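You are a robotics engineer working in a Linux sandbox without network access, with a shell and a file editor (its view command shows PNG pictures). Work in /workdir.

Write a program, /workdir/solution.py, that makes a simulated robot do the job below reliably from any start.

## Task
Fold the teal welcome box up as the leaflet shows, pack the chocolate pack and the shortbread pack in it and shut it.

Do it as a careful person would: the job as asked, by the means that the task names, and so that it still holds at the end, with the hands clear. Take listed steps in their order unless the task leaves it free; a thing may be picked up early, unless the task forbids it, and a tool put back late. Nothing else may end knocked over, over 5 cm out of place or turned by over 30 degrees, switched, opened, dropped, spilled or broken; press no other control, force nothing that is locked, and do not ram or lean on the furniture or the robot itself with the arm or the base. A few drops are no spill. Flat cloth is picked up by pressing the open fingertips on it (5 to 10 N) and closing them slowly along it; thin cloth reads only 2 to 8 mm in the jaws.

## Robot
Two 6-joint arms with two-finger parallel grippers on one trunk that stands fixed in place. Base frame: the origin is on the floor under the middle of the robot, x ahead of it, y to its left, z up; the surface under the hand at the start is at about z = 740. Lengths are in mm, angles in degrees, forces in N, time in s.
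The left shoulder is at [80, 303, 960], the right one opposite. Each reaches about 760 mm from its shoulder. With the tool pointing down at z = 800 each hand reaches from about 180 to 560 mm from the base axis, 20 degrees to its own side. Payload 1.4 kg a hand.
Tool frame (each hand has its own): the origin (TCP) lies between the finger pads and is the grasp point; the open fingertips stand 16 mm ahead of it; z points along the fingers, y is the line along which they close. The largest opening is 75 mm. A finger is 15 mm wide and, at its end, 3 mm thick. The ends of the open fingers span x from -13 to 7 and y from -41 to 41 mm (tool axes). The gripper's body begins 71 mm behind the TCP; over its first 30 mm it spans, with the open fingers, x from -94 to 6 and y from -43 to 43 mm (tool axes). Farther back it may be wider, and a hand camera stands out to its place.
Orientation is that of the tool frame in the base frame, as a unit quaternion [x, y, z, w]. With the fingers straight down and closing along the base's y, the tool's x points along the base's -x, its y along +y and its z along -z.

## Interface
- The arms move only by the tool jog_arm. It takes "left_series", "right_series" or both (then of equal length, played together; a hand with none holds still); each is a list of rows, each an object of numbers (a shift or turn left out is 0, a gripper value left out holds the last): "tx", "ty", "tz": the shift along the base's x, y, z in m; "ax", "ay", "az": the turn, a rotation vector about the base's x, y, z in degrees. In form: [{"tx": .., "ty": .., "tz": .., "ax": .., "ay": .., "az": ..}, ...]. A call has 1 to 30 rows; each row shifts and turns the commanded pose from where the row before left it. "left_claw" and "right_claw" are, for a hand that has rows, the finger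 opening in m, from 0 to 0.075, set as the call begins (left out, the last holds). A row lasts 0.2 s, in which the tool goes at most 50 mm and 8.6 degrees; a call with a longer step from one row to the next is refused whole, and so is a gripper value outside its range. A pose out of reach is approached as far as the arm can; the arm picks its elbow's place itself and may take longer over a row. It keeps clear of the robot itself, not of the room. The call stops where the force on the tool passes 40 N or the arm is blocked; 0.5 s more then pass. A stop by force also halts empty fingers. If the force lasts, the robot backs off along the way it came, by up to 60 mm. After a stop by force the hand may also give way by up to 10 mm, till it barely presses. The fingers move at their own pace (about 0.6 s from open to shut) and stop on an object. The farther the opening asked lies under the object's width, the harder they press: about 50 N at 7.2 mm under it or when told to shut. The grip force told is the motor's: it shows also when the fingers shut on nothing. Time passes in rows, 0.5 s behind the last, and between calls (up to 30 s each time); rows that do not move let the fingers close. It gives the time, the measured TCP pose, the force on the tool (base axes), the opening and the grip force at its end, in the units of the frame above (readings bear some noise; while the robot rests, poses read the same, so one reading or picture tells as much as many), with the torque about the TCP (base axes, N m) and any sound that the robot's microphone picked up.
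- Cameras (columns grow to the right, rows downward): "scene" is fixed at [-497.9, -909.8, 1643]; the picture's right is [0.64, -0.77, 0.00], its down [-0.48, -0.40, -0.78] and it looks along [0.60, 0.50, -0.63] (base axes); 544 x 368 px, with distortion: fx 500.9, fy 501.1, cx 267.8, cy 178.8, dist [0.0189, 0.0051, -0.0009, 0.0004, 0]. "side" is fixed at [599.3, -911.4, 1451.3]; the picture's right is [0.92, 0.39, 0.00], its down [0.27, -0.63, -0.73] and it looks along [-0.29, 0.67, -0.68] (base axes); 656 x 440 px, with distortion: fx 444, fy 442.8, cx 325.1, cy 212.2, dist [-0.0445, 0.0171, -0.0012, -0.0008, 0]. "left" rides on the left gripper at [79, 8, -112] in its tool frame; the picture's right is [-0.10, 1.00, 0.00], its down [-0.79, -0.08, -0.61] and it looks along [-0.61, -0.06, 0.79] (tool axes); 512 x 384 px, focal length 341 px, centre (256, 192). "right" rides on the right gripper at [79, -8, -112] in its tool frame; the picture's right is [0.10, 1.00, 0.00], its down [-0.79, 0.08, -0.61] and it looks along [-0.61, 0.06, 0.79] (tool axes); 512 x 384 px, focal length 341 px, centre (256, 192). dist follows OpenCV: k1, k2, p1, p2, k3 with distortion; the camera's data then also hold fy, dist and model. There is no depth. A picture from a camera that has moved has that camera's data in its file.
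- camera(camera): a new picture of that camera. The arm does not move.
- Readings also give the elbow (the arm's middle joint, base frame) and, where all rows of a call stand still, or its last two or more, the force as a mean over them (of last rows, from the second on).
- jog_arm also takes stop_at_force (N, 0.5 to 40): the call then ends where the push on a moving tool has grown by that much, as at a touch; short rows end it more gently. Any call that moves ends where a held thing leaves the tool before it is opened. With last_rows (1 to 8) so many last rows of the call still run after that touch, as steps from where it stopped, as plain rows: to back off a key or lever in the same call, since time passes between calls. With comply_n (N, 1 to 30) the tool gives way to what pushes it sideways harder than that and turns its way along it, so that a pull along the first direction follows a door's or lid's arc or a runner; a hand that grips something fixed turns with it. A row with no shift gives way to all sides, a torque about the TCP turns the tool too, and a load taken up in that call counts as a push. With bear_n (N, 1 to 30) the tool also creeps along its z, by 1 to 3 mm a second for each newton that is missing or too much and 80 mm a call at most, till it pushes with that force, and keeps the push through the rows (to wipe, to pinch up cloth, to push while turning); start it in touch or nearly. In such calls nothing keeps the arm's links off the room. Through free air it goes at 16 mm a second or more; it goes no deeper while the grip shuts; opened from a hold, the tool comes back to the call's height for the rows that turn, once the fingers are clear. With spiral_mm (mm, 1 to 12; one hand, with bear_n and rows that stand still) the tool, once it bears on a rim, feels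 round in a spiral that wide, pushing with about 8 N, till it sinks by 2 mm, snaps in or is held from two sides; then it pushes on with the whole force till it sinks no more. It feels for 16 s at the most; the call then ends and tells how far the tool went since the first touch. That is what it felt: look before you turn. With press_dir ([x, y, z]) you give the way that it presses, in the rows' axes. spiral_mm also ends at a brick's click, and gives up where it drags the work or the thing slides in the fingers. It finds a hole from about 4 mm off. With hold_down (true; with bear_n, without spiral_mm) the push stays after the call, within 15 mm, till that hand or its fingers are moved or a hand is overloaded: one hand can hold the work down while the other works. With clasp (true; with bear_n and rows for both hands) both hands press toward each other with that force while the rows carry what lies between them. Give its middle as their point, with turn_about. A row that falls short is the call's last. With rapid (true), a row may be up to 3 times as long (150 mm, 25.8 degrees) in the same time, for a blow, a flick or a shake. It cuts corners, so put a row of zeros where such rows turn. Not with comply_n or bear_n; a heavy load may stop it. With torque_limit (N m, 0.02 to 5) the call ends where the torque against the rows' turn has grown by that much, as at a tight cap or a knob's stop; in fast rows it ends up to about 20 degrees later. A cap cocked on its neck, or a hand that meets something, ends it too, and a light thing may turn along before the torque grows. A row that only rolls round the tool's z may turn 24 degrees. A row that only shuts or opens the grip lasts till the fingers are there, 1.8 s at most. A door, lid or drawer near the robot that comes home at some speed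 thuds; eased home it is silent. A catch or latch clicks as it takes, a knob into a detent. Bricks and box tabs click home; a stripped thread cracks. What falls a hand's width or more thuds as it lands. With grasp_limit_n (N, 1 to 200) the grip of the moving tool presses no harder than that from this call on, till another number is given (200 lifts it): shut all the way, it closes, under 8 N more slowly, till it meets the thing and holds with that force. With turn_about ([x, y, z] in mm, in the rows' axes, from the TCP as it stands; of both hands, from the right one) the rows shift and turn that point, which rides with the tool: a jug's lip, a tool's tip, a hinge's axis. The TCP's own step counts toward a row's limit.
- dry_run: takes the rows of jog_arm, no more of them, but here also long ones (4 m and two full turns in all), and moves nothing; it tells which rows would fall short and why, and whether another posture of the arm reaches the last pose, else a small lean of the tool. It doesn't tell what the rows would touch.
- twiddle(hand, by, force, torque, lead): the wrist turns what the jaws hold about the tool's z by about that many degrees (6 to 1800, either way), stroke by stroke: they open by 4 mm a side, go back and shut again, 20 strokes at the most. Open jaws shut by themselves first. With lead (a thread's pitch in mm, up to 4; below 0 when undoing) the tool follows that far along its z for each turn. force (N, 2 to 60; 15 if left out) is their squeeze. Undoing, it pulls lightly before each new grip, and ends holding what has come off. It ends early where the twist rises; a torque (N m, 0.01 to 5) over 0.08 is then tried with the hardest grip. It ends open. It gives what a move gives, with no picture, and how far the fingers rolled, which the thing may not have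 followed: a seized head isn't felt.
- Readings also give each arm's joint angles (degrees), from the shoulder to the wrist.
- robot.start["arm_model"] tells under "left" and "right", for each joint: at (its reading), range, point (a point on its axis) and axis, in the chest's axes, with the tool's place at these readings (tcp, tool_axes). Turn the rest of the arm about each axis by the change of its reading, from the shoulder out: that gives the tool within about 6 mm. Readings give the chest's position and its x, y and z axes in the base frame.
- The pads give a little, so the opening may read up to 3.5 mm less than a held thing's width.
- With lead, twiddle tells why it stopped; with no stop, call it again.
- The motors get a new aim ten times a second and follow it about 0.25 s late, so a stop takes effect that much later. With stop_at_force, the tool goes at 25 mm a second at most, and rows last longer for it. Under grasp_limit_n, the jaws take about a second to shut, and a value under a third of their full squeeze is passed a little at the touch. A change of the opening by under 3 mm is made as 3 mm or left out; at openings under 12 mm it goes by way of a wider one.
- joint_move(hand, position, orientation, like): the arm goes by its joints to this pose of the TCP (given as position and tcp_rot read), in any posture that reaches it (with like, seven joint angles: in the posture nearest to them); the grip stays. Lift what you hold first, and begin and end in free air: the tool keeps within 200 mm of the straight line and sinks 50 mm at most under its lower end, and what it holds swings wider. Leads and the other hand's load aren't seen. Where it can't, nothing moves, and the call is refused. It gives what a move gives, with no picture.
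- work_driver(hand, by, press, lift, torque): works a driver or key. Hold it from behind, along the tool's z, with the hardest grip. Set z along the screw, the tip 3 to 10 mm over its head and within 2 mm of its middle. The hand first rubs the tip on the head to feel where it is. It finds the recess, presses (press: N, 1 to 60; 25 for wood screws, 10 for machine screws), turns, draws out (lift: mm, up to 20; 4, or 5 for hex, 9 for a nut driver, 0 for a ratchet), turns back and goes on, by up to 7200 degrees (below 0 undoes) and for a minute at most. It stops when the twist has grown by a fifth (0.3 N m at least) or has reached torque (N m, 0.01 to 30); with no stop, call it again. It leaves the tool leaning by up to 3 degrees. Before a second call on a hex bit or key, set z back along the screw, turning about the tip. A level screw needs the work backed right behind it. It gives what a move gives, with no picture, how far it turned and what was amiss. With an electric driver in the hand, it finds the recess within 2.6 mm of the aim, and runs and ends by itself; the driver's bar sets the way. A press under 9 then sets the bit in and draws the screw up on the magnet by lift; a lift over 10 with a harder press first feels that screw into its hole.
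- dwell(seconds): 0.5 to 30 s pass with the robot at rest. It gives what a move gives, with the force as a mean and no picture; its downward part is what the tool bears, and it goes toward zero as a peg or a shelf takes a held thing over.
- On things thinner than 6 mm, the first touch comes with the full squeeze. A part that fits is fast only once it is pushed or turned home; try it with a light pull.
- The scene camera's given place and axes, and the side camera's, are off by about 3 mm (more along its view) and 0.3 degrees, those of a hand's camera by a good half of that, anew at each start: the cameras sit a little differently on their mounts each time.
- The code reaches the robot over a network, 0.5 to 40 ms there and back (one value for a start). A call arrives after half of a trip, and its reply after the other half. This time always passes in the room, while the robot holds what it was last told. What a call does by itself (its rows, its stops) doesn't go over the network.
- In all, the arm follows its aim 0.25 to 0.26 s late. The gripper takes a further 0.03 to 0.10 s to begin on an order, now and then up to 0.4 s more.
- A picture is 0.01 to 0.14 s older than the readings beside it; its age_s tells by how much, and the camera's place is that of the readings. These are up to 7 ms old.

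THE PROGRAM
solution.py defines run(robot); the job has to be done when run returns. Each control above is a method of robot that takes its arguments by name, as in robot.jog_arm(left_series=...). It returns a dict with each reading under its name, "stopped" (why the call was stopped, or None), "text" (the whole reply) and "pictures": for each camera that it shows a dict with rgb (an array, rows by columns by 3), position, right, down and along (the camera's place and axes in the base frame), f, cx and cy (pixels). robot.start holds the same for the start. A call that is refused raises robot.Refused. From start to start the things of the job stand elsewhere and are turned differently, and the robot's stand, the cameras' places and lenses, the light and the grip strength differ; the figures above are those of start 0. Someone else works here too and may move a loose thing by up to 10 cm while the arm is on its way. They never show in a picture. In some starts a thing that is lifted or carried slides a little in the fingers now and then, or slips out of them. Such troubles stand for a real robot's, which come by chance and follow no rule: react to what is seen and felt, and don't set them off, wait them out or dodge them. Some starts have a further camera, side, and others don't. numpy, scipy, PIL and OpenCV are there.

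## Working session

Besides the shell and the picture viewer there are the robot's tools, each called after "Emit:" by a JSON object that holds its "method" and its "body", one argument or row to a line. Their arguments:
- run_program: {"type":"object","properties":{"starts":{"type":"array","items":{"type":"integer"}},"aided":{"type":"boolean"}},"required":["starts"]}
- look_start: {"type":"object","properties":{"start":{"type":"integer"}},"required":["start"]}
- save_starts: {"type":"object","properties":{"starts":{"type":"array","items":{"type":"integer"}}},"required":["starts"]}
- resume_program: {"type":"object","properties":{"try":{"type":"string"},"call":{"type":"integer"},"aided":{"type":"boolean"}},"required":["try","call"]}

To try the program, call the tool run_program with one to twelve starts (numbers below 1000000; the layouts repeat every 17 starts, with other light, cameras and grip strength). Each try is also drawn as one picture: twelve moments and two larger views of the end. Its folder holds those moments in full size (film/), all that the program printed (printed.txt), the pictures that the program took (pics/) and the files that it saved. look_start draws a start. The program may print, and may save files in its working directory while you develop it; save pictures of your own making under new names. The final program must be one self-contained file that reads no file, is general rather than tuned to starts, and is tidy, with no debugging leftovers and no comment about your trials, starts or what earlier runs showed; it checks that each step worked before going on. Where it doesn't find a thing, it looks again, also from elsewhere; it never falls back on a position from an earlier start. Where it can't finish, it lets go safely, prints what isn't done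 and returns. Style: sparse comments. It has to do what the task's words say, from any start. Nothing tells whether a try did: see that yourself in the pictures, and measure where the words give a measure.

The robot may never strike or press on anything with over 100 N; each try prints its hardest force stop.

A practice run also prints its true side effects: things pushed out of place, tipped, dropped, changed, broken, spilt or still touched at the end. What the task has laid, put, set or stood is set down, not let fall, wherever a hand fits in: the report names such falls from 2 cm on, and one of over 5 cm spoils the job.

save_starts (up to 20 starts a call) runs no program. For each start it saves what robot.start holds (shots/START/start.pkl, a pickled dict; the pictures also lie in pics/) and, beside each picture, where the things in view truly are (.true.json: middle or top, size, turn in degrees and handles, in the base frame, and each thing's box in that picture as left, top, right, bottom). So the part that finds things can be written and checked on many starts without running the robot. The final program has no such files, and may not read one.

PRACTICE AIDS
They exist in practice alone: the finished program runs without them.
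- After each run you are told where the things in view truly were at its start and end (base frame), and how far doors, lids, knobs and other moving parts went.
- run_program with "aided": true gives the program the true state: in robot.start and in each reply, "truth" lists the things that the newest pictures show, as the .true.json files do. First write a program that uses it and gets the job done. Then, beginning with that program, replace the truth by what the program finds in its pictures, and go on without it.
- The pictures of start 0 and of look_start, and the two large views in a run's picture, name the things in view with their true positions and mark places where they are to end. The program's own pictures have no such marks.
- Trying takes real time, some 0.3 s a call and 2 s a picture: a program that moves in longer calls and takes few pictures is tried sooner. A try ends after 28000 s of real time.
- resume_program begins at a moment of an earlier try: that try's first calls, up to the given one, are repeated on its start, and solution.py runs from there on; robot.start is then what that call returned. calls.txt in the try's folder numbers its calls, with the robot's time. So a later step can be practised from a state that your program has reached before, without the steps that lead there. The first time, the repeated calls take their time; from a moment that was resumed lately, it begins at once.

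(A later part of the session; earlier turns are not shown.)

```bash
cd /workdir/dev; sed -n 1,290p folds.py
```

```text
from job import *

# ---------------------------------------------------------------- moves

LENGTH = {'side': 49.2, 'front': 49.2, 'inner': 48.1, 'top': 54.8, 'flap': 40.8, 'wing': 40.8, 'front ear': 60.7, 'back ear': 56.7}
PLACES = {'side': (0, -35, 35), 'inner': (0, -15, 15), 'top': (0, -15, 15), 'flap': (0, -40, 40), 'wing': (222, 205, 240)}

FRONT = ['front', 'top', 'inner']


def kind(name):
    return name.strip('+-')


def carried_by(name):
    return [n for n, moved in zip(NAMES, MOVED_BY[:, CREASES.index(name)]) if moved]


def sets_to(angle):
    """Where a crease comes to rest after it has been held at an angle."""
    return max(0.65 * (angle - 11), 0)


def lowest_corner(R, ys):
    corners = np.array([(x, y, 16.0) for x in (-5, 6) for y in ys])
    return corners[(corners @ R[2]).argmin()]


def give(cell, hand, pose, push):
    """How far the arm yields to a push."""
    q = ik(hand, *pose)[0]
    return np.linalg.norm(jacobian(hand, q)[:3] @ cell.arms[hand].strain(q, push / 10)) * 10


def wrapped(angle, period=2 * np.pi):
    return (angle + period / 2) % period - period / 2


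class Hold:
    """Shut fingers pressing on a point; given a path of points, they take what they press on along it."""
    within = np.inf

    def __init__(self, cell, force, hand, path, turn, lean, spin):
        self.hand, self.push, self.options = hand, -force * UP, (hand, turn, lean, spin)
        ahead = bearing(hand, np.mean(path, 0))
        self.R = leaning(ahead + turn, lean, ahead + spin)
        self.tip = lowest_corner(self.R, (-3, 3))
        self.path = np.array(path) - self.R @ self.tip
        self.p = self.path[0]
        self.cost = give(cell, hand, (self.p, self.R), self.push) / 300

    def outline(self):
        return [(p, self.R, 0, self.push) for p in self.path[::4]] + [(self.p + 60 * UP, self.R, 0, 0 * UP)]

    def stance(self):
        return [(self.p, self.R)]


class Crease:
    """A panel's crease in the room, at one place along it."""

    def __init__(self, state, name, shift):
        parent, at, axis, _ = PANELS[name]
        R, t = panel_frame(state, parent)
        self.length = LENGTH.get(kind(name))
        self.origin = R @ [*np.add(at, np.abs(axis) * shift), 0] + t
        self.axis, self.normal = R @ [*axis, 0], R[:, 2]
        self.out = np.cross(self.normal, self.axis)

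    def along(self, angle):
        return self.out * np.cos(angle * RAD) + self.normal * np.sin(angle * RAD)


class Pinch(Crease):
    """One fingertip stands on the lying card behind a crease, while the other takes the panel's edge up and over."""
    push = -20 * UP

    def __init__(self, cell, name, rest, back, top, hand, flip, lean, shift):
        super().__init__(cell.belief.state, name, shift)
        self.hand, self.flip, self.rest, self.back, self.top = hand, flip, rest, back, top
        self.options = (hand, flip, lean, shift, top, round(back))
        self.reach = self.length * np.cos(rest * RAD)
        self.rise = self.length * np.sin(self.rest * RAD) + 25
        self.wide = 75 if rest > 50 else self.reach + back + 3
        self.R = frame(-UP + np.tan(lean * RAD) * self.axis, -flip * self.out)
        self.corner, self.hug = lowest_corner(self.R, [0])[0], self.push - 5 * self.out
        self.foot = self.origin - back * self.out + HALF * UP
        self.cost = (abs(shift - PLACES[kind(name)][0]) / 1000 + abs(lean) / 200 - top / 60 +
                     give(cell, hand, self.pose(top, 50), self.push) / 350)

    def tip(self, width, outer=False):
        return np.array([self.corner, self.flip * (-width / 2 if outer else width / 2 + 3), 16])

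    def tips(self, arm):
        p, R = arm.pose()
        return np.array([self.tip(arm.width, outer) for outer in (False, True)]) @ R.T + p

    def step_to(self, arm):
        self.foot = self.foot + self.out * ((self.tips(arm)[0] - self.foot) @ self.out)

    def pose(self, roll, width, height=0.0):
        R = rot(self.axis * roll * RAD) @ self.R
        return self.foot + height * UP - R @ self.tip(width), R

    def edgewise(self, roll, width, gap, height):
        """The outer fingertip on the table at the panel's edge."""
        R = rot(self.axis * roll * RAD) @ self.R
        return self.origin + (self.reach + gap) * self.out + (height - HALF) * UP - R @ self.tip(width, True), R

    def holding(self, angle):
        """The roll and the opening at which the outer finger holds the panel at an angle."""
        roll = np.clip(angle - 80, 0, self.top)
        tilt = (angle - roll) * RAD
        if tilt < np.pi / 2:
            return roll, self.back * np.cos(roll * RAD) + self.length * np.cos(tilt) - 3
        return roll, (self.back * np.sin(angle * RAD) + HALF * (1 + np.cos(angle * RAD))) / np.sin(tilt) - 3

    def outline(self):
        return [(*self.pose(roll, width, height), width, self.push * (height == 0))
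                for roll, width, height in ((0, self.wide, self.rise), (-3, self.wide, 0), (self.top, self.wide, 0),
                                            (self.top, self.wide - 15 if self.rest < 50 else 12, 0))]


class Grip:
    """A panel held by its faces and taken through shapes of the box. A stage is a shape (degrees by crease, or a place),
    a lift in N that leads the hand on the way there, and the seconds for which the shape is held."""
    opening, thickness, squeeze = 30, 3.0, 0

    def __init__(self, cell, name, hand, flip, lean, shift, radius, stages, cost, held=None):
        self.name, self.hand, self.stages, self.cost, self.options = name, hand, stages, cost, (hand, flip, lean, shift, stages[1][0])
        if name == 'front':
            self.opening, self.thickness, self.squeeze = 36, 9.7, 3
        at, axis = (np.array([*part, 0.0]) for part in PANELS[name][1:3])
        out = np.cross(UP, axis)
        self.R = frame(-out * np.cos(lean * RAD) + axis * np.sin(lean * RAD), flip * UP)
        self.tip = np.array([6.0 if self.R[:, 0] @ out < 0 else -5.0, 0, 16])
        self.p = at + np.abs(axis) * shift + radius * out + (self.thickness / 2 - HALF) * UP - self.R @ self.tip
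        self.states, self.held = [cell.belief.state], held or len(stages)
        for shape, _, _ in stages:
            self.states.append(shaped(self.states[-1], shape))
        del self.states[0]

    def pose(self, state, back=0.0):
        R, t = panel_frame(state, self.name)
        return R @ (self.p - back * self.R[:, 2]) + t, R @ self.R

    def steps(self, k, degrees=6.0):
        a, b = self.states[k - 1:k + 1]
        far = np.linalg.norm(self.pose(a)[0] - self.pose(b)[0]) / 2.5
        return np.linspace(a, b, int(max(np.abs(b - a)[2:].max() / RAD, far) / degrees) + 2)[1:]

    def approach(self):
        return [self.pose(self.states[0], back) for back in (45, 0)]

    def outline(self, shared=False):
        states = [state for k in range(1, self.held if shared else len(self.states)) for state in self.steps(k, 36)]
        return [(*pose, self.opening, 0 * UP) for pose in self.approach()] + [(*self.pose(state), 3, 0 * UP) for state in states] + [
            (*self.pose(self.states[-1], 45), 30, 0 * UP)] * (not shared or self.held == len(self.states))


class Prop(Grip):
    """A grip on the finished front wall that keeps the tray down: by a push near the wall, and by the wall's lean beyond it."""

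    def __init__(self, cell, flip, lean, shift):
        super().__init__(cell, 'front', 'left', flip, lean, shift, 24, [({}, 0, 0)] * 2, abs(lean) / 200 + abs(shift) / 500)
        self.bearing = (*self.pose(shaped(self.states[0], {'front': 94})), -8 * UP)

    def stance(self):
        return [self.pose(self.states[0])]


class Scoop(Grip, Crease):
    """A grip on a panel that lies low: one finger goes behind its edge, and it rights itself between the closing fingers."""
    opening = 66

    def __init__(self, cell, name, rest, hand, flip, lean, shift, stages, cost, held=None):
        Crease.__init__(self, shaped(cell.belief.state, stages[0][0]), name, shift)
        self.rest, self.low = rest, stages[0][0][name]
        room = self.edge(rest)[2] - TABLE - 3 * self.along(self.low + 90)[2] - 1
        self.depth = min(room / max(self.along(self.low)[2], 0.1), 0.42 * self.length, 18)
        self.gap = np.clip(room - self.depth, 8, 15)
        super().__init__(cell, name, hand, flip, lean, shift, self.length - self.depth, stages, cost, held)

    def edge(self, angle):
        return self.origin + self.along(angle) * self.length - self.along(angle + 90) * HALF

    def behind(self, angle, width, depth, gap=0.0):
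        R = self.pose(self.states[0])[1]
        return self.edge(angle) - depth * self.along(self.low) + (width / 2 - gap) * self.along(self.low + 90) - R @ self.tip, R

    def approach(self):
        return [self.behind(self.rest, self.opening, depth, self.gap) for depth in (-25, -4, self.depth + 1)]


# ---------------------------------------------------------------- folding


class Folder(Cell):
    def wait(self, seconds):
        self.take(self.robot.dwell(seconds=seconds))

    def presses(self, hand, paths, force, leans=(20, 40), skip=()):
        return self.choose([Hold(self, force, hand, path, turn, lean, spin) for path in paths
                            for turn in (-60, -30, 0, 30, 60) for lean in leans for spin in (90, 180, 270)], skip)

    def weights(self, hand, spots, force):
        """Ways to hold the card down at one of these spots."""
        return self.presses(hand, [[self.spot(x, y, 2 * HALF)] for x, y in spots], force)

    def match(self, moves, skip, holds=None, room=20):
        """The best move, the hold of the other hand that goes with it, and how well they fit."""
        moves = self.choose(moves(), skip)[:14]
        if not moves or holds is None:
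            return (moves[0], None, moves[0].fit) if moves else (None, None, 0.0)
        holds, best, merit = holds(), (None, None, 0.0), -np.inf
        for move in moves:
            space = self.beside(move)
            for hold in holds:
                if min(move.fit, hold.fit) - move.cost - hold.cost > merit:
                    fit = min(move.fit, hold.fit, *((space.gaps(space.arm.solve(*pose)[0], 0)[1] - room) / 25 for pose in hold.stance()))
                    if fit > 0 and fit - move.cost - hold.cost > merit:
                        best, merit = (move, hold, fit), fit - move.cost - hold.cost
        return best

    def plan(self, purpose, moves, skip, holds=None, room=20):
        """Choose a move and set the other hand to its hold, or out of the way. The box is moved where nothing fits."""
        move, hold, fit = self.match(moves, skip, holds, room)
        if move is None:
            here, fits = self.belief.place.copy(), []
            places = self.places(here)[1:25]
            for place in places:
                self.belief.place[:] = place
                fits.append(self.match(moves, skip, holds, room)[2])
                if fits[-1] > 0.3:
                    break
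            self.belief.place[:] = here
            self.note('arranged', None, np.round(fits, 2))
            if any(fits):
                self.shift(places[np.argmax(fits)])
                move, hold, fit = self.match(moves, skip, holds, room)
        if move is None:
            raise Trouble(f'no hand can {purpose}')
        self.note(purpose, None, move.options, hold and hold.options, round(fit, 2))
        self.park(move.hand if hold else OTHER[move.hand])
        if hold:
            self.hold(hold)
        return move, hold

    def places(self, wish):
        """Places to which the box can be slid, those nearest to the wish first."""
        here = self.belief.place
        local = box_cloud(np.zeros(3), self.belief.angles)[::3]
        things = cKDTree(np.vstack([self.fixtures] + [surface(pack.corners(), 6) for pack in self.loose().values()]))

        def gap(place):
            return min(things.query(local @ rz(place[2]).T + [*place[:2], 0], distance_upper_bound=30)[0].min(), 30)
        steps = [np.array([x, y, turn]) for x in range(-60, 61, 20) for y in range(-60, 61, 30) for turn in range(-30, 31, 10)]
        places, least = [], min(gap(here) - 6, 6)
        for step in sorted(steps, key=lambda step: np.linalg.norm(step / [20, 30, 10])):
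            way = np.r_[wish[:2] - here[:2], wrapped(wish[2] - here[2])] + step * [1, 1, RAD]
            base = OUTLINES[0] @ rz((here + way)[2]).T
            if (here + way)[0] + base[:, 0].min() > self.rim[0] - 5 and gap(here + way) > 12 and all(gap(here + way * t) > least for t in (0.2, 0.4, 0.6, 0.8)):
                places.append(here + way)
                if len(places) == 25:
                    break
        return places

    def loose(self):
        """The packs that are not in the box."""
        return {name: pack for name, pack in self.packs.items() if np.abs(self.in_box(pack.centre)[:2]).max() > 80}

    def bring(self, x, y, yaw):
        """Slide the box as near to a place as there is room."""
        for _ in range(4):
            places = self.places(np.array([x, y, yaw * RAD]))
            if not places:
                raise Trouble('there is no room for the box')
            if (np.abs(places[0] - self.belief.place) < [9, 18, 5 * RAD]).all() or not self.shift(places[0]):
                return

    def shift(self, place):
        """Slide the box toward a place, by a wall that stands or else under both hands; tell whether there was a way."""
        walls = [name for name in ('side+', 'side-') if self.belief.angle(name) > 65]
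        way = place - self.belief.place
        return any(self.tow(walls, self.belief.place + share * way) if walls else self.drag(self.belief.place + share * way) for share in (1, 0.5, 0.25))

    def tow(self, walls, place):
        def grips():
            return [Grip(self, name, hand, flip, lean, shift, 25, [({}, 0, 0), ({'place': place}, 0, 0)], abs(lean) / 200 + abs(shift) / 300)
                    for name in walls for hand in SIGN for flip in (1, -1) for lean in range(-45, 46, 15) for shift in (-30, 0, 30)]
```

```bash
cd /workdir/dev; sed -n 291,515p folds.py; cat ears.py
```

```text
        if not self.choose(grips(), NAMES):
            return False
        self.locate(self.work('move the box', grips, NAMES))
        return True

    def drag(self, place):
        """The fingertips press far apart, and that one harder which has the longer way."""
        places = np.linspace(self.belief.place, place, 9)
        paths = {y: np.array([rz(at[2]) @ [0, y, 0] + [*at[:2], TABLE + 2 * HALF] for at in places]) for y in (-160, -106, -50, 106, 200, 303)}
        ways = {y: np.linalg.norm(path[-1] - path[0]) + 1 for y, path in paths.items()}
        holds = {hand: [] for hand in SIGN}
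        for y, path in paths.items():
            hand = 'left' if y < 0 else 'right'
            for hold in self.presses(hand, [path], 5 + 6 * ways[y] / max(ways.values()), (10, 25, 40))[:5]:
                hold.cost -= abs(y) / 400
                holds[hand].append(hold)
        for pair in sorted(((a, b) for a in holds['left'] for b in holds['right']), key=lambda pair: sum(hold.cost - hold.fit for hold in pair)):
            postures = [[self.arms[hold.hand].solve(p, hold.R)[0] for p in hold.path[::4]] for hold in pair]
            if all(self.space('left', (), [(b, 0)]).gaps(a, 0)[1] > 25 for a, b in zip(*postures)):
                self.note('drag', None, [(hold.options, self.in_box(hold.p)[1].round(), round(hold.push[2]), round(hold.fit, 2)) for hold in pair])
                self.park('right')
                self.slide(pair)
                self.belief.place[:] = place
                self.belief.loosen(6, 3)
                self.park('right')
                self.locate('left')
                return True
        return False

    def slide(self, holds):
        """Press on something and take it along the holds' paths."""
        for hold in holds:
            self.hold(hold)
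        starts = [self.arms[hold.hand].pose()[0] for hold in holds]
        ways = [hold.path[-1] - hold.p for hold in holds]
        forces = {hold.hand: hold.push - 0.35 * hold.push[2] * way / (np.linalg.norm(way) + 5) for hold, way in zip(holds, ways)}
        steps = np.linspace(0, 8, int(np.abs(ways).max() / 10) + 3)
        self.follow({hold.hand: [(np.array([np.interp(t, range(9), part) for part in hold.path.T]), hold.R) for t in steps] for hold in holds}, force=forces)
        extra = np.zeros((len(holds), 3))
        for _ in range(4):
            short = (np.add(starts, ways) - [self.arms[hold.hand].pose()[0] for hold in holds]) * [1, 1, 0]
            self.note(' short', None, *short[:, :2])
            if np.abs(short).max() < 4:
                break
            extra += np.clip(short, -20, 20)
            self.follow({hold.hand: [(hold.path[-1] + more, hold.R)] * 2 for hold, more in zip(holds, extra)}, force=forces)
        for hold in holds:
            hold.p = np.r_[self.arms[hold.hand].pose()[0][:2], hold.p[2]]
        self.follow({hold.hand: [(hold.p, hold.R, hold.push)] * 2 for hold in holds})
        for hold in holds:
            self.unhold(hold)

    def hold(self, hold):
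        hand = self.holder = hold.hand
        if isinstance(hold, Prop):
            if not self.seize(hold):
                self.release(hold, hold.states[0])
                raise Trouble(f'the {hold.name} was missed')
            return self.follow({hand: [hold.bearing]}, rest=2)
        self.travel(hand, hold.p + 30 * UP, hold.R, 0)
        self.land(hand, hold.p, hold.R, hold.tip, within=hold.within)
        self.follow({hand: [(hold.p - UP, hold.R, share * hold.push) for share in (0.25, 0.5, 0.75, 1)]}, point=hold.tip)

    def unhold(self, hold):
        if isinstance(hold, Prop):
            self.follow({hold.hand: hold.stance() * 2})
            return self.release(hold, hold.states[0])
        self.follow({hold.hand: [(hold.p, hold.R, share * hold.push) for share in (0.6, 0.3, 0)] +
                     [(hold.p + height * UP, hold.R) for height in (10, 25, 45, 60)]}, point=hold.tip)

    def pinch_for(self, name, rest, back, tops):
        def pinches():
            options = [Pinch(self, name, rest, back, top, hand, flip, lean, shift) for hand in SIGN for flip in (1, -1)
                       for top in tops for lean in (-35, -25, -12, 12, 25, 35) for shift in PLACES[kind(name)]]
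            return [pinch for pinch in options if (pinch.foot + (pinch.wide if rest < 50 else 0) * pinch.out)[0] > self.rim[0] + 4]
        return self.plan(f'bend the {name}', pinches, carried_by(name))[0]

    def stand(self, pinch, rolls, width, claw=None, share=1.0, rest=0):
        """Roll and open the hand about its standing fingertip."""
        self.follow({pinch.hand: [pinch.pose(roll, width, -1) for roll in rolls]}, claw and {pinch.hand: claw},
                    {pinch.hand: share * pinch.push}, rest, pinch.tip(width))

    def anchor(self, pinch):
        hand, width = pinch.hand, pinch.wide
        self.travel(hand, *pinch.outline()[0][:3])
        self.land(hand, *pinch.pose(2, width), pinch.tip(width), care=np.outer(pinch.out, pinch.out))
        self.stand(pinch, [2], width, share=0.5)
        self.stand(pinch, [2], width)
        if self.arms[hand].force[2] < 19:
            pinch.push = pinch.push * min(21 / max(self.arms[hand].force[2], 1), 1.35)
            self.stand(pinch, [2], width)

    def leave(self, pinch, roll, width):
        hand, now = pinch.hand, self.arms[pinch.hand].width
        for w in np.linspace(now, width, int((width - now) / 14) + 2)[1:]:
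            self.stand(pinch, [roll], w, w, 0.6)
        self.stand(pinch, [roll], width, share=0.25)
        self.follow({hand: [pinch.pose(roll * (1 - k / 8), width, 12 * k) for k in range(1, 7)]})

    def nip(self, pinch):
        """Stand the outer fingertip on the table at the panel's edge, and roll till the inner one bears and the jaws bite."""
        hand, arm, claw, roll = pinch.hand, self.arms[pinch.hand], pinch.wide, -5.0

        def bear(load=1.0):
            point = pinch.tip(claw, True) + min(arm.grip / 10, 1) * (pinch.tip(claw) - pinch.tip(claw, True))
            self.follow({hand: [pinch.edgewise(roll, claw, 2, -1)] * 2}, {hand: claw}, {hand: load * pinch.hug}, 0, point)
            self.note(f' bear {roll:.1f}', pinch)
            return pinch.tips(arm).mean(0) @ pinch.out
        self.travel(hand, *pinch.edgewise(roll, claw, 4, pinch.rise), claw)
        self.land(hand, *pinch.edgewise(roll, claw, 4, 0), pinch.tip(claw, True), care=np.outer(pinch.out, pinch.out))
        before = [bear(load) for load in (0.4, 0.75, 1)][-1]
        while roll < 7 and claw > pinch.reach - 4 and arm.grip < 11:
            claw -= 3.1
            after = bear()
            if after > before and arm.grip < 11:
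                roll, claw = roll + 0.8, claw + 3.1 * (arm.grip < 2)
                after = bear()
            before = after
        return claw, roll

    def pry(self, name, rest):
        """Pinch a lying panel between its edge and its crease, and roll it up till it keeps a bend."""
        pinch = self.pinch_for(name, max(rest, 0), 10, (24, 32, 40, 48))
        hand, arm = pinch.hand, self.arms[pinch.hand]
        claw, roll = self.nip(pinch)
        pinch.step_to(arm)
        with suppress(Slip):
            for ahead in range(16, pinch.top + 1, 4):
                if arm.grip < 1:
                    break
                self.follow({hand: [pinch.pose(step, arm.width, -1) for step in np.linspace(roll, ahead, int((ahead - roll) / 5) + 2)[1:]]},
                            force={hand: pinch.hug}, rest=0, point=pinch.tip(arm.width))
                roll = ahead
                self.note(f' roll {roll:.0f}', pinch)
                if arm.grip < 7.5 and (pinch.origin - pinch.tips(arm)[0]) @ pinch.out > 3:
                    claw -= 3.1
                    self.grip(hand, claw, 1)
                    self.note(' closed', pinch)
        self.wait(7 if arm.grip > 1 else 0.5)
        self.note(' held', pinch)
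        pinch.step_to(arm)
        self.leave(pinch, roll, pinch.wide + 3)
        self.belief.expect(name, sets_to(pinch.rest + roll), 10)
        return self.check(hand, name)

    def seize(self, grip):
        hand, (first, *others) = grip.hand, grip.approach()
        self.travel(hand, *first, grip.opening)
        for pose in others:
            self.go(hand, *pose, 7)
        if isinstance(grip, Scoop):
            width = min(grip.depth * np.tan((grip.low - grip.rest) * RAD) + 18, 56) if grip.rest < grip.low else 30
            self.follow({hand: [grip.behind(grip.rest, width, grip.depth + 1, 3)]}, {hand: width})
            self.follow({hand: [grip.behind(a, 3, grip.depth + 2) for a in np.linspace(grip.rest, grip.low, 3)]}, {hand: 0}, rest=2)
        else:
            self.grip(hand, grip.squeeze, 2)
        self.note('shut', hand, self.arms[hand].grip)
        self.squeezes += grip.name == 'front'
        return 0.4 * grip.thickness < self.arms[hand].width < grip.thickness + 2.5

    def release(self, grip, state):
        self.grip(grip.hand, self.arms[grip.hand].width + 28)
        self.go(grip.hand, *grip.pose(state, 45), 12)

    def work(self, purpose, grips, skip, holds=None):
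        """Carry out the best of the grips, with the other hand in one of the holds."""
        grip, hold = self.plan(purpose, grips, skip, holds)
        hand, state = grip.hand, grip.states[0]
        for k, (shape, lift, seconds) in list(enumerate(grip.stages))[1:] if self.seize(grip) else ():
            if k == grip.held:
                self.unhold(hold)
                self.park(hold.hand)
                hold = None
            lead = next(iter(shape)) if lift else 'base'
            self.follow({hand: [(*grip.pose(state), lift * panel_frame(state, lead)[0][:, 2]) for state in grip.steps(k)]})
            state = grip.states[k]
            self.note(f'stage {k}', hand)
            if seconds:
                self.wait(seconds)
        self.release(grip, state)
        if hold:
            self.unhold(hold)
        if state is not grip.states[0]:
            self.belief.assume(state)
        return hand

    def turn_up(self, name):
        """Take a side by its faces and hold it over till the crease has set."""
        rest = self.belief.angle(name)
        hand = self.work(f'take hold of the {name}', lambda: [
            Scoop(self, name, rest, hand, flip, lean, shift, [({name: low}, 0, 0), ({name: high}, 0, 9), ({name: sets_to(high) + 4}, 0, 0)],
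                  0.03 * bool(shift) + abs(lean) / 200 + (low - high) / 60)
            for hand in SIGN for flip in (1, -1) for low in (65, 72, 80) for high in (110, 120, 130, 140)
            for lean in range(-45, 46, 15) for shift in PLACES[kind(name)]], carried_by(name))
        return self.check(hand, name)

    def press_over(self, name, goal, back):
        """Close the fingers on a standing panel till it lies over at an angle, and hold it there till the crease has set."""
        rest = self.belief.angle(name)
        pinch = self.pinch_for(name, rest, back, (24, 30, 36))
        self.anchor(pinch)
        arm, claw = self.arms[pinch.hand], pinch.wide
        for angle in np.r_[rest, np.linspace(90, goal + 8, 7)]:
            roll, width = pinch.holding(angle)
            claw = min(width, claw - 3.1)
            self.stand(pinch, [roll], claw)
            self.grip(pinch.hand, claw, 1)
            if angle > goal - 5:
                self.note(f' over {angle:.0f}', pinch)
            if angle > goal - 15 and arm.grip > 3:
                break
        self.wait(10)
        self.leave(pinch, roll, 70)
        self.belief.expect(name, sets_to(goal), 10)
        return self.check(pinch.hand, name)

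    def crease(self, name, goal, back):
        """The next step in working a panel up from the table and over toward the goal angle."""
        angle = self.belief.angle(name)
        if angle < 22:
            self.pry(name, angle)
        elif angle < 48:
            self.turn_up(name)
        else:
            self.press_over(name, goal, back)
from folds import *


class Ears(Folder):
    def twists(self, name, hand, shift, radii, leans):
        """Grips from the upper end of a panel's crease, which turn it over by the wrist."""
        low, down = self.belief.angle(name), -np.sign(Crease(self.belief.state, name, 0).axis[2])
        return [Grip(self, name, hand, flip, down * (90 - lean), shift, radii[flip * down > 0],
                     [({}, 0, 0), ({name: high}, 0, 8), ({name: sets_to(high) + 3}, 0, 0)], abs(lean) / 200 + (142 - high) / 40)
                for flip in (1, -1) for high in (142, 132, 115, 95, 75, 60) for lean in leans if sets_to(high) > low + 4]

    def fold_ear(self, name):
        hand = 'left' if 'front' in name else 'right'
        spots = [(x, y) for x in (-40, 40) for y in (-106, -50, 50, 106, 190)]
        self.work(f'turn the {name}', lambda: self.twists(name, hand, 117 if '+' in name else -117, {True: 37, False: 26}, range(-30, 46, 15)),
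                  carried_by('side' + name[-1]), lambda: self.weights(OTHER[hand], spots, 10))
        return self.check(hand, name)
```

```bash
cd /workdir/dev; cat front.py lid.py
```

```text
from ears import *


class Roll(Crease):
    """One fingertip pushes the inner wall over and down, the jaws close on the doubled wall, and the hand's heel presses it home."""
    hand, flip, reach, heel = 'left', -1, 36.0, np.array([-94, 0, -60.0])

    def __init__(self, cell, tilt, shift):
        super().__init__(cell.belief.state, 'front', shift)
        self.tilt, self.options = tilt, (tilt, shift)
        self.R = frame(-UP - np.tan(21 * RAD) * self.axis, self.out)
        self.corner, self.front, self.bend = lowest_corner(self.R, [0])[0], cell.belief.angle('front'), cell.bend()
        self.wide = 54 if self.bend < 80 else 45
        self.cost = abs(shift - 55) / 40 + abs(tilt - 30) / 60

    def tip(self, width):
        return np.array([self.corner, self.flip * width / 2, 16])

    def touch(self, front, bend, gap=0.0):
        reach = np.interp(front, (40, 90), (24, self.reach))
        return (self.origin + 49.2 * self.along(front) + 6.7 * self.along(front + np.clip(bend - 8, 0, 90)) +
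                reach * self.along(front + bend) - (HALF + gap) * self.along(front + bend + 90))

    def pose(self, front, bend, gap=0.0):
        R = rot(-self.axis * self.tilt * np.clip((125 - bend) / 65, 0, 1) * RAD) @ self.R
        return self.touch(front, bend, gap) - R @ self.tip(self.wide), R

    def behind(self, front, gap=0.0):
        """The outer fingertip at the front wall."""
        R = rot(-self.axis * self.tilt * RAD) @ self.R
        return self.origin + 41 * self.along(front) - (HALF + gap) * self.along(front + 90) - R @ self.tip(-68), R

    def clamp(self, width, inside, height=18.0):
        """The inner fingertip so far inside the front wall's crease."""
        return self.origin - inside * self.out + height * UP - self.R @ self.tip(width), self.R

    def outline(self, shared=False):
        if self.bend > 160:
            return [(*self.clamp(34, 20, 85), 34, 0 * UP), (*self.clamp(34, 20), 34, -12 * UP)]
        first = (*self.pose(self.front, self.bend, 30), self.wide) if self.bend < 80 else (*self.behind(self.front, 12), 68)
        return [(*first, 0 * UP), (*self.clamp(12, 10), 12, -8 * UP)] + [(*self.pose(90, bend), self.wide, -12 * UP) for bend in (70, 95, 140)]


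class Front(Ears):
    def bend(self):
        """How far the inner wall is turned against the front wall."""
        return self.belief.angle('top') + self.belief.angle('inner')

    def locked(self):
        return self.heard.count('click') > 1

    def raise_front(self):
        """Carry the front wall up by the inner wall's edge, and then bend it well over at its top."""
        hand = self.work('raise the front', lambda: [
            Scoop(self, 'top', self.bend(), 'left', flip, lean, 0,
                  [({'top': low, 'inner': 0}, 0, 0), ({'top': 77}, 0, 0), ({'front': 90, 'top': 12}, 3, 7), ({'front': 50, 'top': 52}, 0, 0),
                   ({'front': 26, 'top': high}, -2, 8), ({'front': 40, 'top': 62, 'inner': 5}, 0, 0)], abs(lean) / 200 + (low - high) / 60, 4)
            for flip in (1, -1) for low in (65, 72) for high in (109, 116, 122) for lean in range(-45, 46, 15)],
            FRONT, lambda: self.weights('right', [(x, y) for x in (-30, 0, 30) for y in (-25, 0, 20)], 16))
        return self.check(hand, 'front')

    def stand_front(self, roll):
        """Push the front wall upright, by its inner wall or, if that is far over, from behind; give the bend that results."""
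        hand = roll.hand
        if roll.bend < 80:
            self.travel(hand, *roll.pose(roll.front, roll.bend, 30), roll.wide)
            self.go(hand, *roll.pose(roll.front, roll.bend, 4), 10)
            self.follow({hand: [roll.pose(*stage) for stage in np.linspace((roll.front, roll.bend), (90, 80), 16)]})
        else:
            p, R = roll.behind(roll.front, 12)
            self.travel(hand, p - 45 * R[:, 2], R, 68)
            self.go(hand, p, R, 10)
            self.follow({hand: [roll.behind(front) for front in np.linspace(roll.front, 94, 9)]})
            self.note('behind', hand)
            self.go(hand, *roll.pose(90, min(roll.bend, 128)), 6, claw=roll.wide)
        self.note('stood', hand)

    def turn_in(self, roll):
        """Push the inner wall down, as hard as it takes; give how far inside the fingertip ends."""
        hand, force, tip = roll.hand, 2.0, roll.tip(roll.wide)
        for bend in [bend for bend in (92, 104, 116, 128) if bend > roll.bend] + [140]:
            way = roll.along(bend + 180)
            for _ in range(7):
                with suppress(Slip):
                    self.follow({hand: [(*roll.pose(90, bend), force * way)]}, point=tip)
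                p, R = self.arms[hand].pose()
                short = (roll.touch(90, bend) - p - R @ tip) @ way
                force = np.clip(force + np.clip(short / 5, -3, 2.5), 0, 18)
                if short < 5:
                    break
            self.note(f'roll {bend}', None, self.in_box(p + R @ tip), f'f {force:.1f} short {short:.0f}')
        return (roll.origin - p - R @ tip) @ roll.out

    def press_home(self, roll, inside):
        """Close the jaws on the doubled wall, and press on its top till the tabs click into their slots."""
        hand, arm = roll.hand, self.arms[roll.hand]
        for width in (47, 40, 33, 27, 21, 15, 10):
            if width < arm.width:
                inside = min(inside - 0.5, width - HALF)
                with suppress(Slip):
                    self.follow({hand: [(*roll.clamp(width, inside), -3 * UP)]}, {hand: width})
                self.note(f'clamp {width}', hand, arm.grip, self.heard)
                if arm.width > 35 and arm.grip > 20:
                    return
        if arm.width > 12:
            self.grip(hand, 3)
        self.wait(8)
        self.note('waited', hand, arm.grip)
        for force, width in ((7, 10), (14, 10), (20, 10), (24, 10), (27, 10), (30, 10), (30, 5), (30, 10), (15, 14), (30, 10)):
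            with suppress(Slip):
                self.follow({hand: [(*roll.clamp(10, 8, 14), -force * (UP + 0.2 * roll.out))] * 3}, {hand: width}, point=roll.heel)
                self.wait(2.5)
            self.note(f'down {force}', hand, arm.grip, arm.force, self.heard)
            if self.locked() and force == 30:
                break

    def straddle(self, roll):
        self.travel(roll.hand, *roll.clamp(34, 20, 85), 34)
        self.go(roll.hand, *roll.clamp(34, 20, 24), 8)

    def lift_heel(self, roll, width):
        hand, inside = roll.hand, width / 2 + 3
        with suppress(Slip):
            self.follow({hand: [(*roll.clamp(width, inside), -force * UP) for force in (16, 8, 0)]}, point=roll.heel)
        self.grip(hand, max(36, self.arms[hand].width + 12))
        self.go(hand, *roll.clamp(width, inside, 125), 12)
        self.squeezes = 0

    def seat_front(self):
        """Press the inner wall back down: each grip on the doubled wall works its tabs a little out of their slots."""
        roll, _ = self.plan('press the inner wall down', lambda: [Roll(self, 30, shift) for shift in (45, 55, 62)], NAMES)
        self.straddle(roll)
        for forces in ((4, 8, 14, 20), (24, 27, 30, 30)):
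            self.follow({roll.hand: [(*roll.clamp(34, 20, 14), -force * (UP + 0.2 * roll.out)) for force in forces]}, point=roll.heel)
            self.wait(2.5)
            self.note('seat', roll.hand, self.arms[roll.hand].force)
        self.lift_heel(roll, 34)
        self.note('off', roll.hand)
        self.locate(roll.hand)

    def roll_front(self):
        ys, force = ((50, 106, 160), 14) if self.bend() < 80 else ((10, 30, 50), 18)
        roll, hold = self.plan('roll the inner wall in', lambda: [Roll(self, tilt, shift) for tilt in (28, 35) for shift in (45, 55, 62)],
                               NAMES, lambda: self.weights('right', [(x, y) for x in (-40, 0, 40) for y in ys], force))
        hand = roll.hand
        if roll.bend > 160:
            self.straddle(roll)
            self.press_home(roll, 20)
        else:
            self.stand_front(roll)
            self.press_home(roll, self.turn_in(roll))
        self.lift_heel(roll, 10)
        self.unhold(hold)
        self.note('off', hand)
        if self.locked():
            for name in FRONT + ['side+', 'side-', 'front ear+', 'front ear-']:
                self.belief.expect(name, 90, 4)
            return self.locate(hand)
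        self.review_front(hand)

    def review_front(self, hand):
        """See whether the front wall and its inner wall have sprung back, and how far."""
        self.belief.loosen(4, 2, 5)
        self.review(hand, FRONT, [(50, 40, 12), (52, 35, 70), (52, 62, 50), (90, 84, 96), (45, 10, 40), (0, 20, 10), (20, 42, 65)])
        if self.bend() < 160:
            self.heard = ''
            self.check(hand, 'front', 15)
            self.check(hand, 'inner', 20)
        else:
            self.locate(hand)
from front import *

LID = carried_by('back')


class Lay:
    """Shut fingertips that push the open lid down onto the table."""
    hand = 'right'

    def __init__(self, cell, turn, lean):
        self.state, self.options, ahead = cell.belief.state, (turn, lean), cell.belief.place[2] / RAD + 180
        self.angles = {name: cell.belief.angle(name) for name in ('back', 'lid')}
        self.R = leaning(ahead + turn, lean, ahead + 180)
        self.cost = abs(lean - 10) / 100 + abs(turn) / 300

    def pose(self, share, gap=0.0, force=0.0):
        R, t = panel_frame(shaped(self.state, {name: share * angle for name, angle in self.angles.items()}), 'lid')
        return R @ [0, 205, HALF + gap] + t - self.R @ lowest_corner(self.R, (-3, 3)), self.R, -force * UP

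    def outline(self, shared=False):
        return [(*self.pose(*stage)[:2], 0, 0 * UP) for stage in ((1, 35), (0, 0), (0, 80))]


class Lid(Front):
    def swing(self):
        """The lid's angle from the table behind the box."""
        return self.belief.angle('back') + self.belief.angle('lid')

    def steadying(self):
        return self.choose([Prop(self, flip, lean, shift) for flip in (1, -1) for lean in range(-45, 46, 15) for shift in (-30, 0, 30)], FRONT)

    def raise_back(self):
        """Roll the tray over its back edge, so that the table folds the back wall up against it."""
        grip, _ = self.plan('roll the tray over', lambda: [
            Grip(self, 'front', 'right', flip, lean, shift, 22, [({}, 0, 0), ({'roll': high}, 0, 0), ({'roll': 0, 'back': sets_to(high)}, 0, 0)],
                 abs(lean) / 200 + abs(shift) / 500 - high / 40)
            for flip in (1, -1) for lean in range(-45, 46, 15) for shift in (0, -25, 25) for high in (60, 70, 80, 88)], FRONT)
        hand, (p, R) = grip.hand, grip.pose(grip.states[0])
        if self.seize(grip):
            self.follow({hand: [(*grip.pose(state), -5 * UP) for state in grip.steps(1, 1.5)]}, point=(self.spot(0, 81.5) - p) @ R)
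            self.note('roll', hand, np.degrees(rotvec(self.arms[hand].pose()[1] @ R.T)))
            self.wait(9)
            self.follow({hand: [grip.pose(state) for state in grip.steps(2)]})
            self.belief.assume(grip.states[-1])
            self.belief.expect('lid', self.belief.angle('lid'), 3)
        self.release(grip, grip.states[0])
        return self.check(hand, 'back')

    def lift_lid(self):
        """Carry the back wall upright by the lid's flap, and fold the flap in if it is not yet."""
        def grips():
            rest = self.belief.angle('flap')
            ends = [[({'back': back, 'flap': high}, 0, 8), ({'back': 40, 'flap': sets_to(high) + 3}, 0, 0)] for back, high in ((35, 110), (25, 110), (25, 95))]
            return [Scoop(self, 'flap', rest, 'right', flip, lean, shift,
                          [({'flap': low}, 0, 0), ({'back': 50, 'flap': flat}, 0, 0), ({'back': top}, 0, 8), ({'back': 50}, 0, 0)] + end,
                          abs(lean) / 200 + (low - 2 * top - sum(end[0][0].values())) / 60 + abs(shift) / 1000 - flat / 300)
                    for flip in (1, -1) for lean in range(-45, 46, 15) for shift in (0, -25, 25) for flat in {0, min(round(rest), 20)}
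                    for low in (max(rest, 20), max(rest + 12, 40)) for top in (90, 80) for end in ends]
        hand = self.work('take hold of the flap', grips, ['flap'] if self.swing() > 12 else LID[::-1], self.steadying)
        self.check(hand, 'back')
        return self.check(hand, 'flap')

    def fold_wing(self, name):
        hand = self.work(f'turn the {name}', lambda: [
            Scoop(self, name, self.belief.angle(name), 'right', flip, lean, shift,
                  [({name: low}, 0, 0), ({name: high}, 0, 9), ({name: sets_to(high) + 4}, 0, 0)], abs(lean) / 200 + (low - high) / 60 + abs(shift - 222) / 200)
            for flip in (1, -1) for low in (50, 60) for high in (98, 110, 125) for lean in range(-75, 76, 15) for shift in (222, 245)],
            [name], self.steadying)
        self.check(hand, 'back')
        return self.check(hand, name)

    def lay_lid(self):
        """Lay the lid back on the table, where its wings can be creased hard."""
        lay, hold = self.plan('lay the lid down', lambda: [Lay(self, turn, lean) for turn in (-45, 0, 45) for lean in (0, 10, 20, 30)],
                              LID, self.steadying)
        self.travel(lay.hand, *lay.pose(1, 35)[:2], 0)
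        self.follow({lay.hand: [lay.pose(1, 10)] + [lay.pose(share) for share in np.linspace(1, 0, 12)] + [lay.pose(0, 0, 4)]})
        self.wait(10)
        self.follow({lay.hand: [lay.pose(0, gap) for gap in (0, 10, 30, 60, 80)]})
        self.unhold(hold)
        self.belief.expect('lid', 0, 2)
        self.belief.expect('back', 0, 3)
        return self.check(lay.hand, 'back')
```

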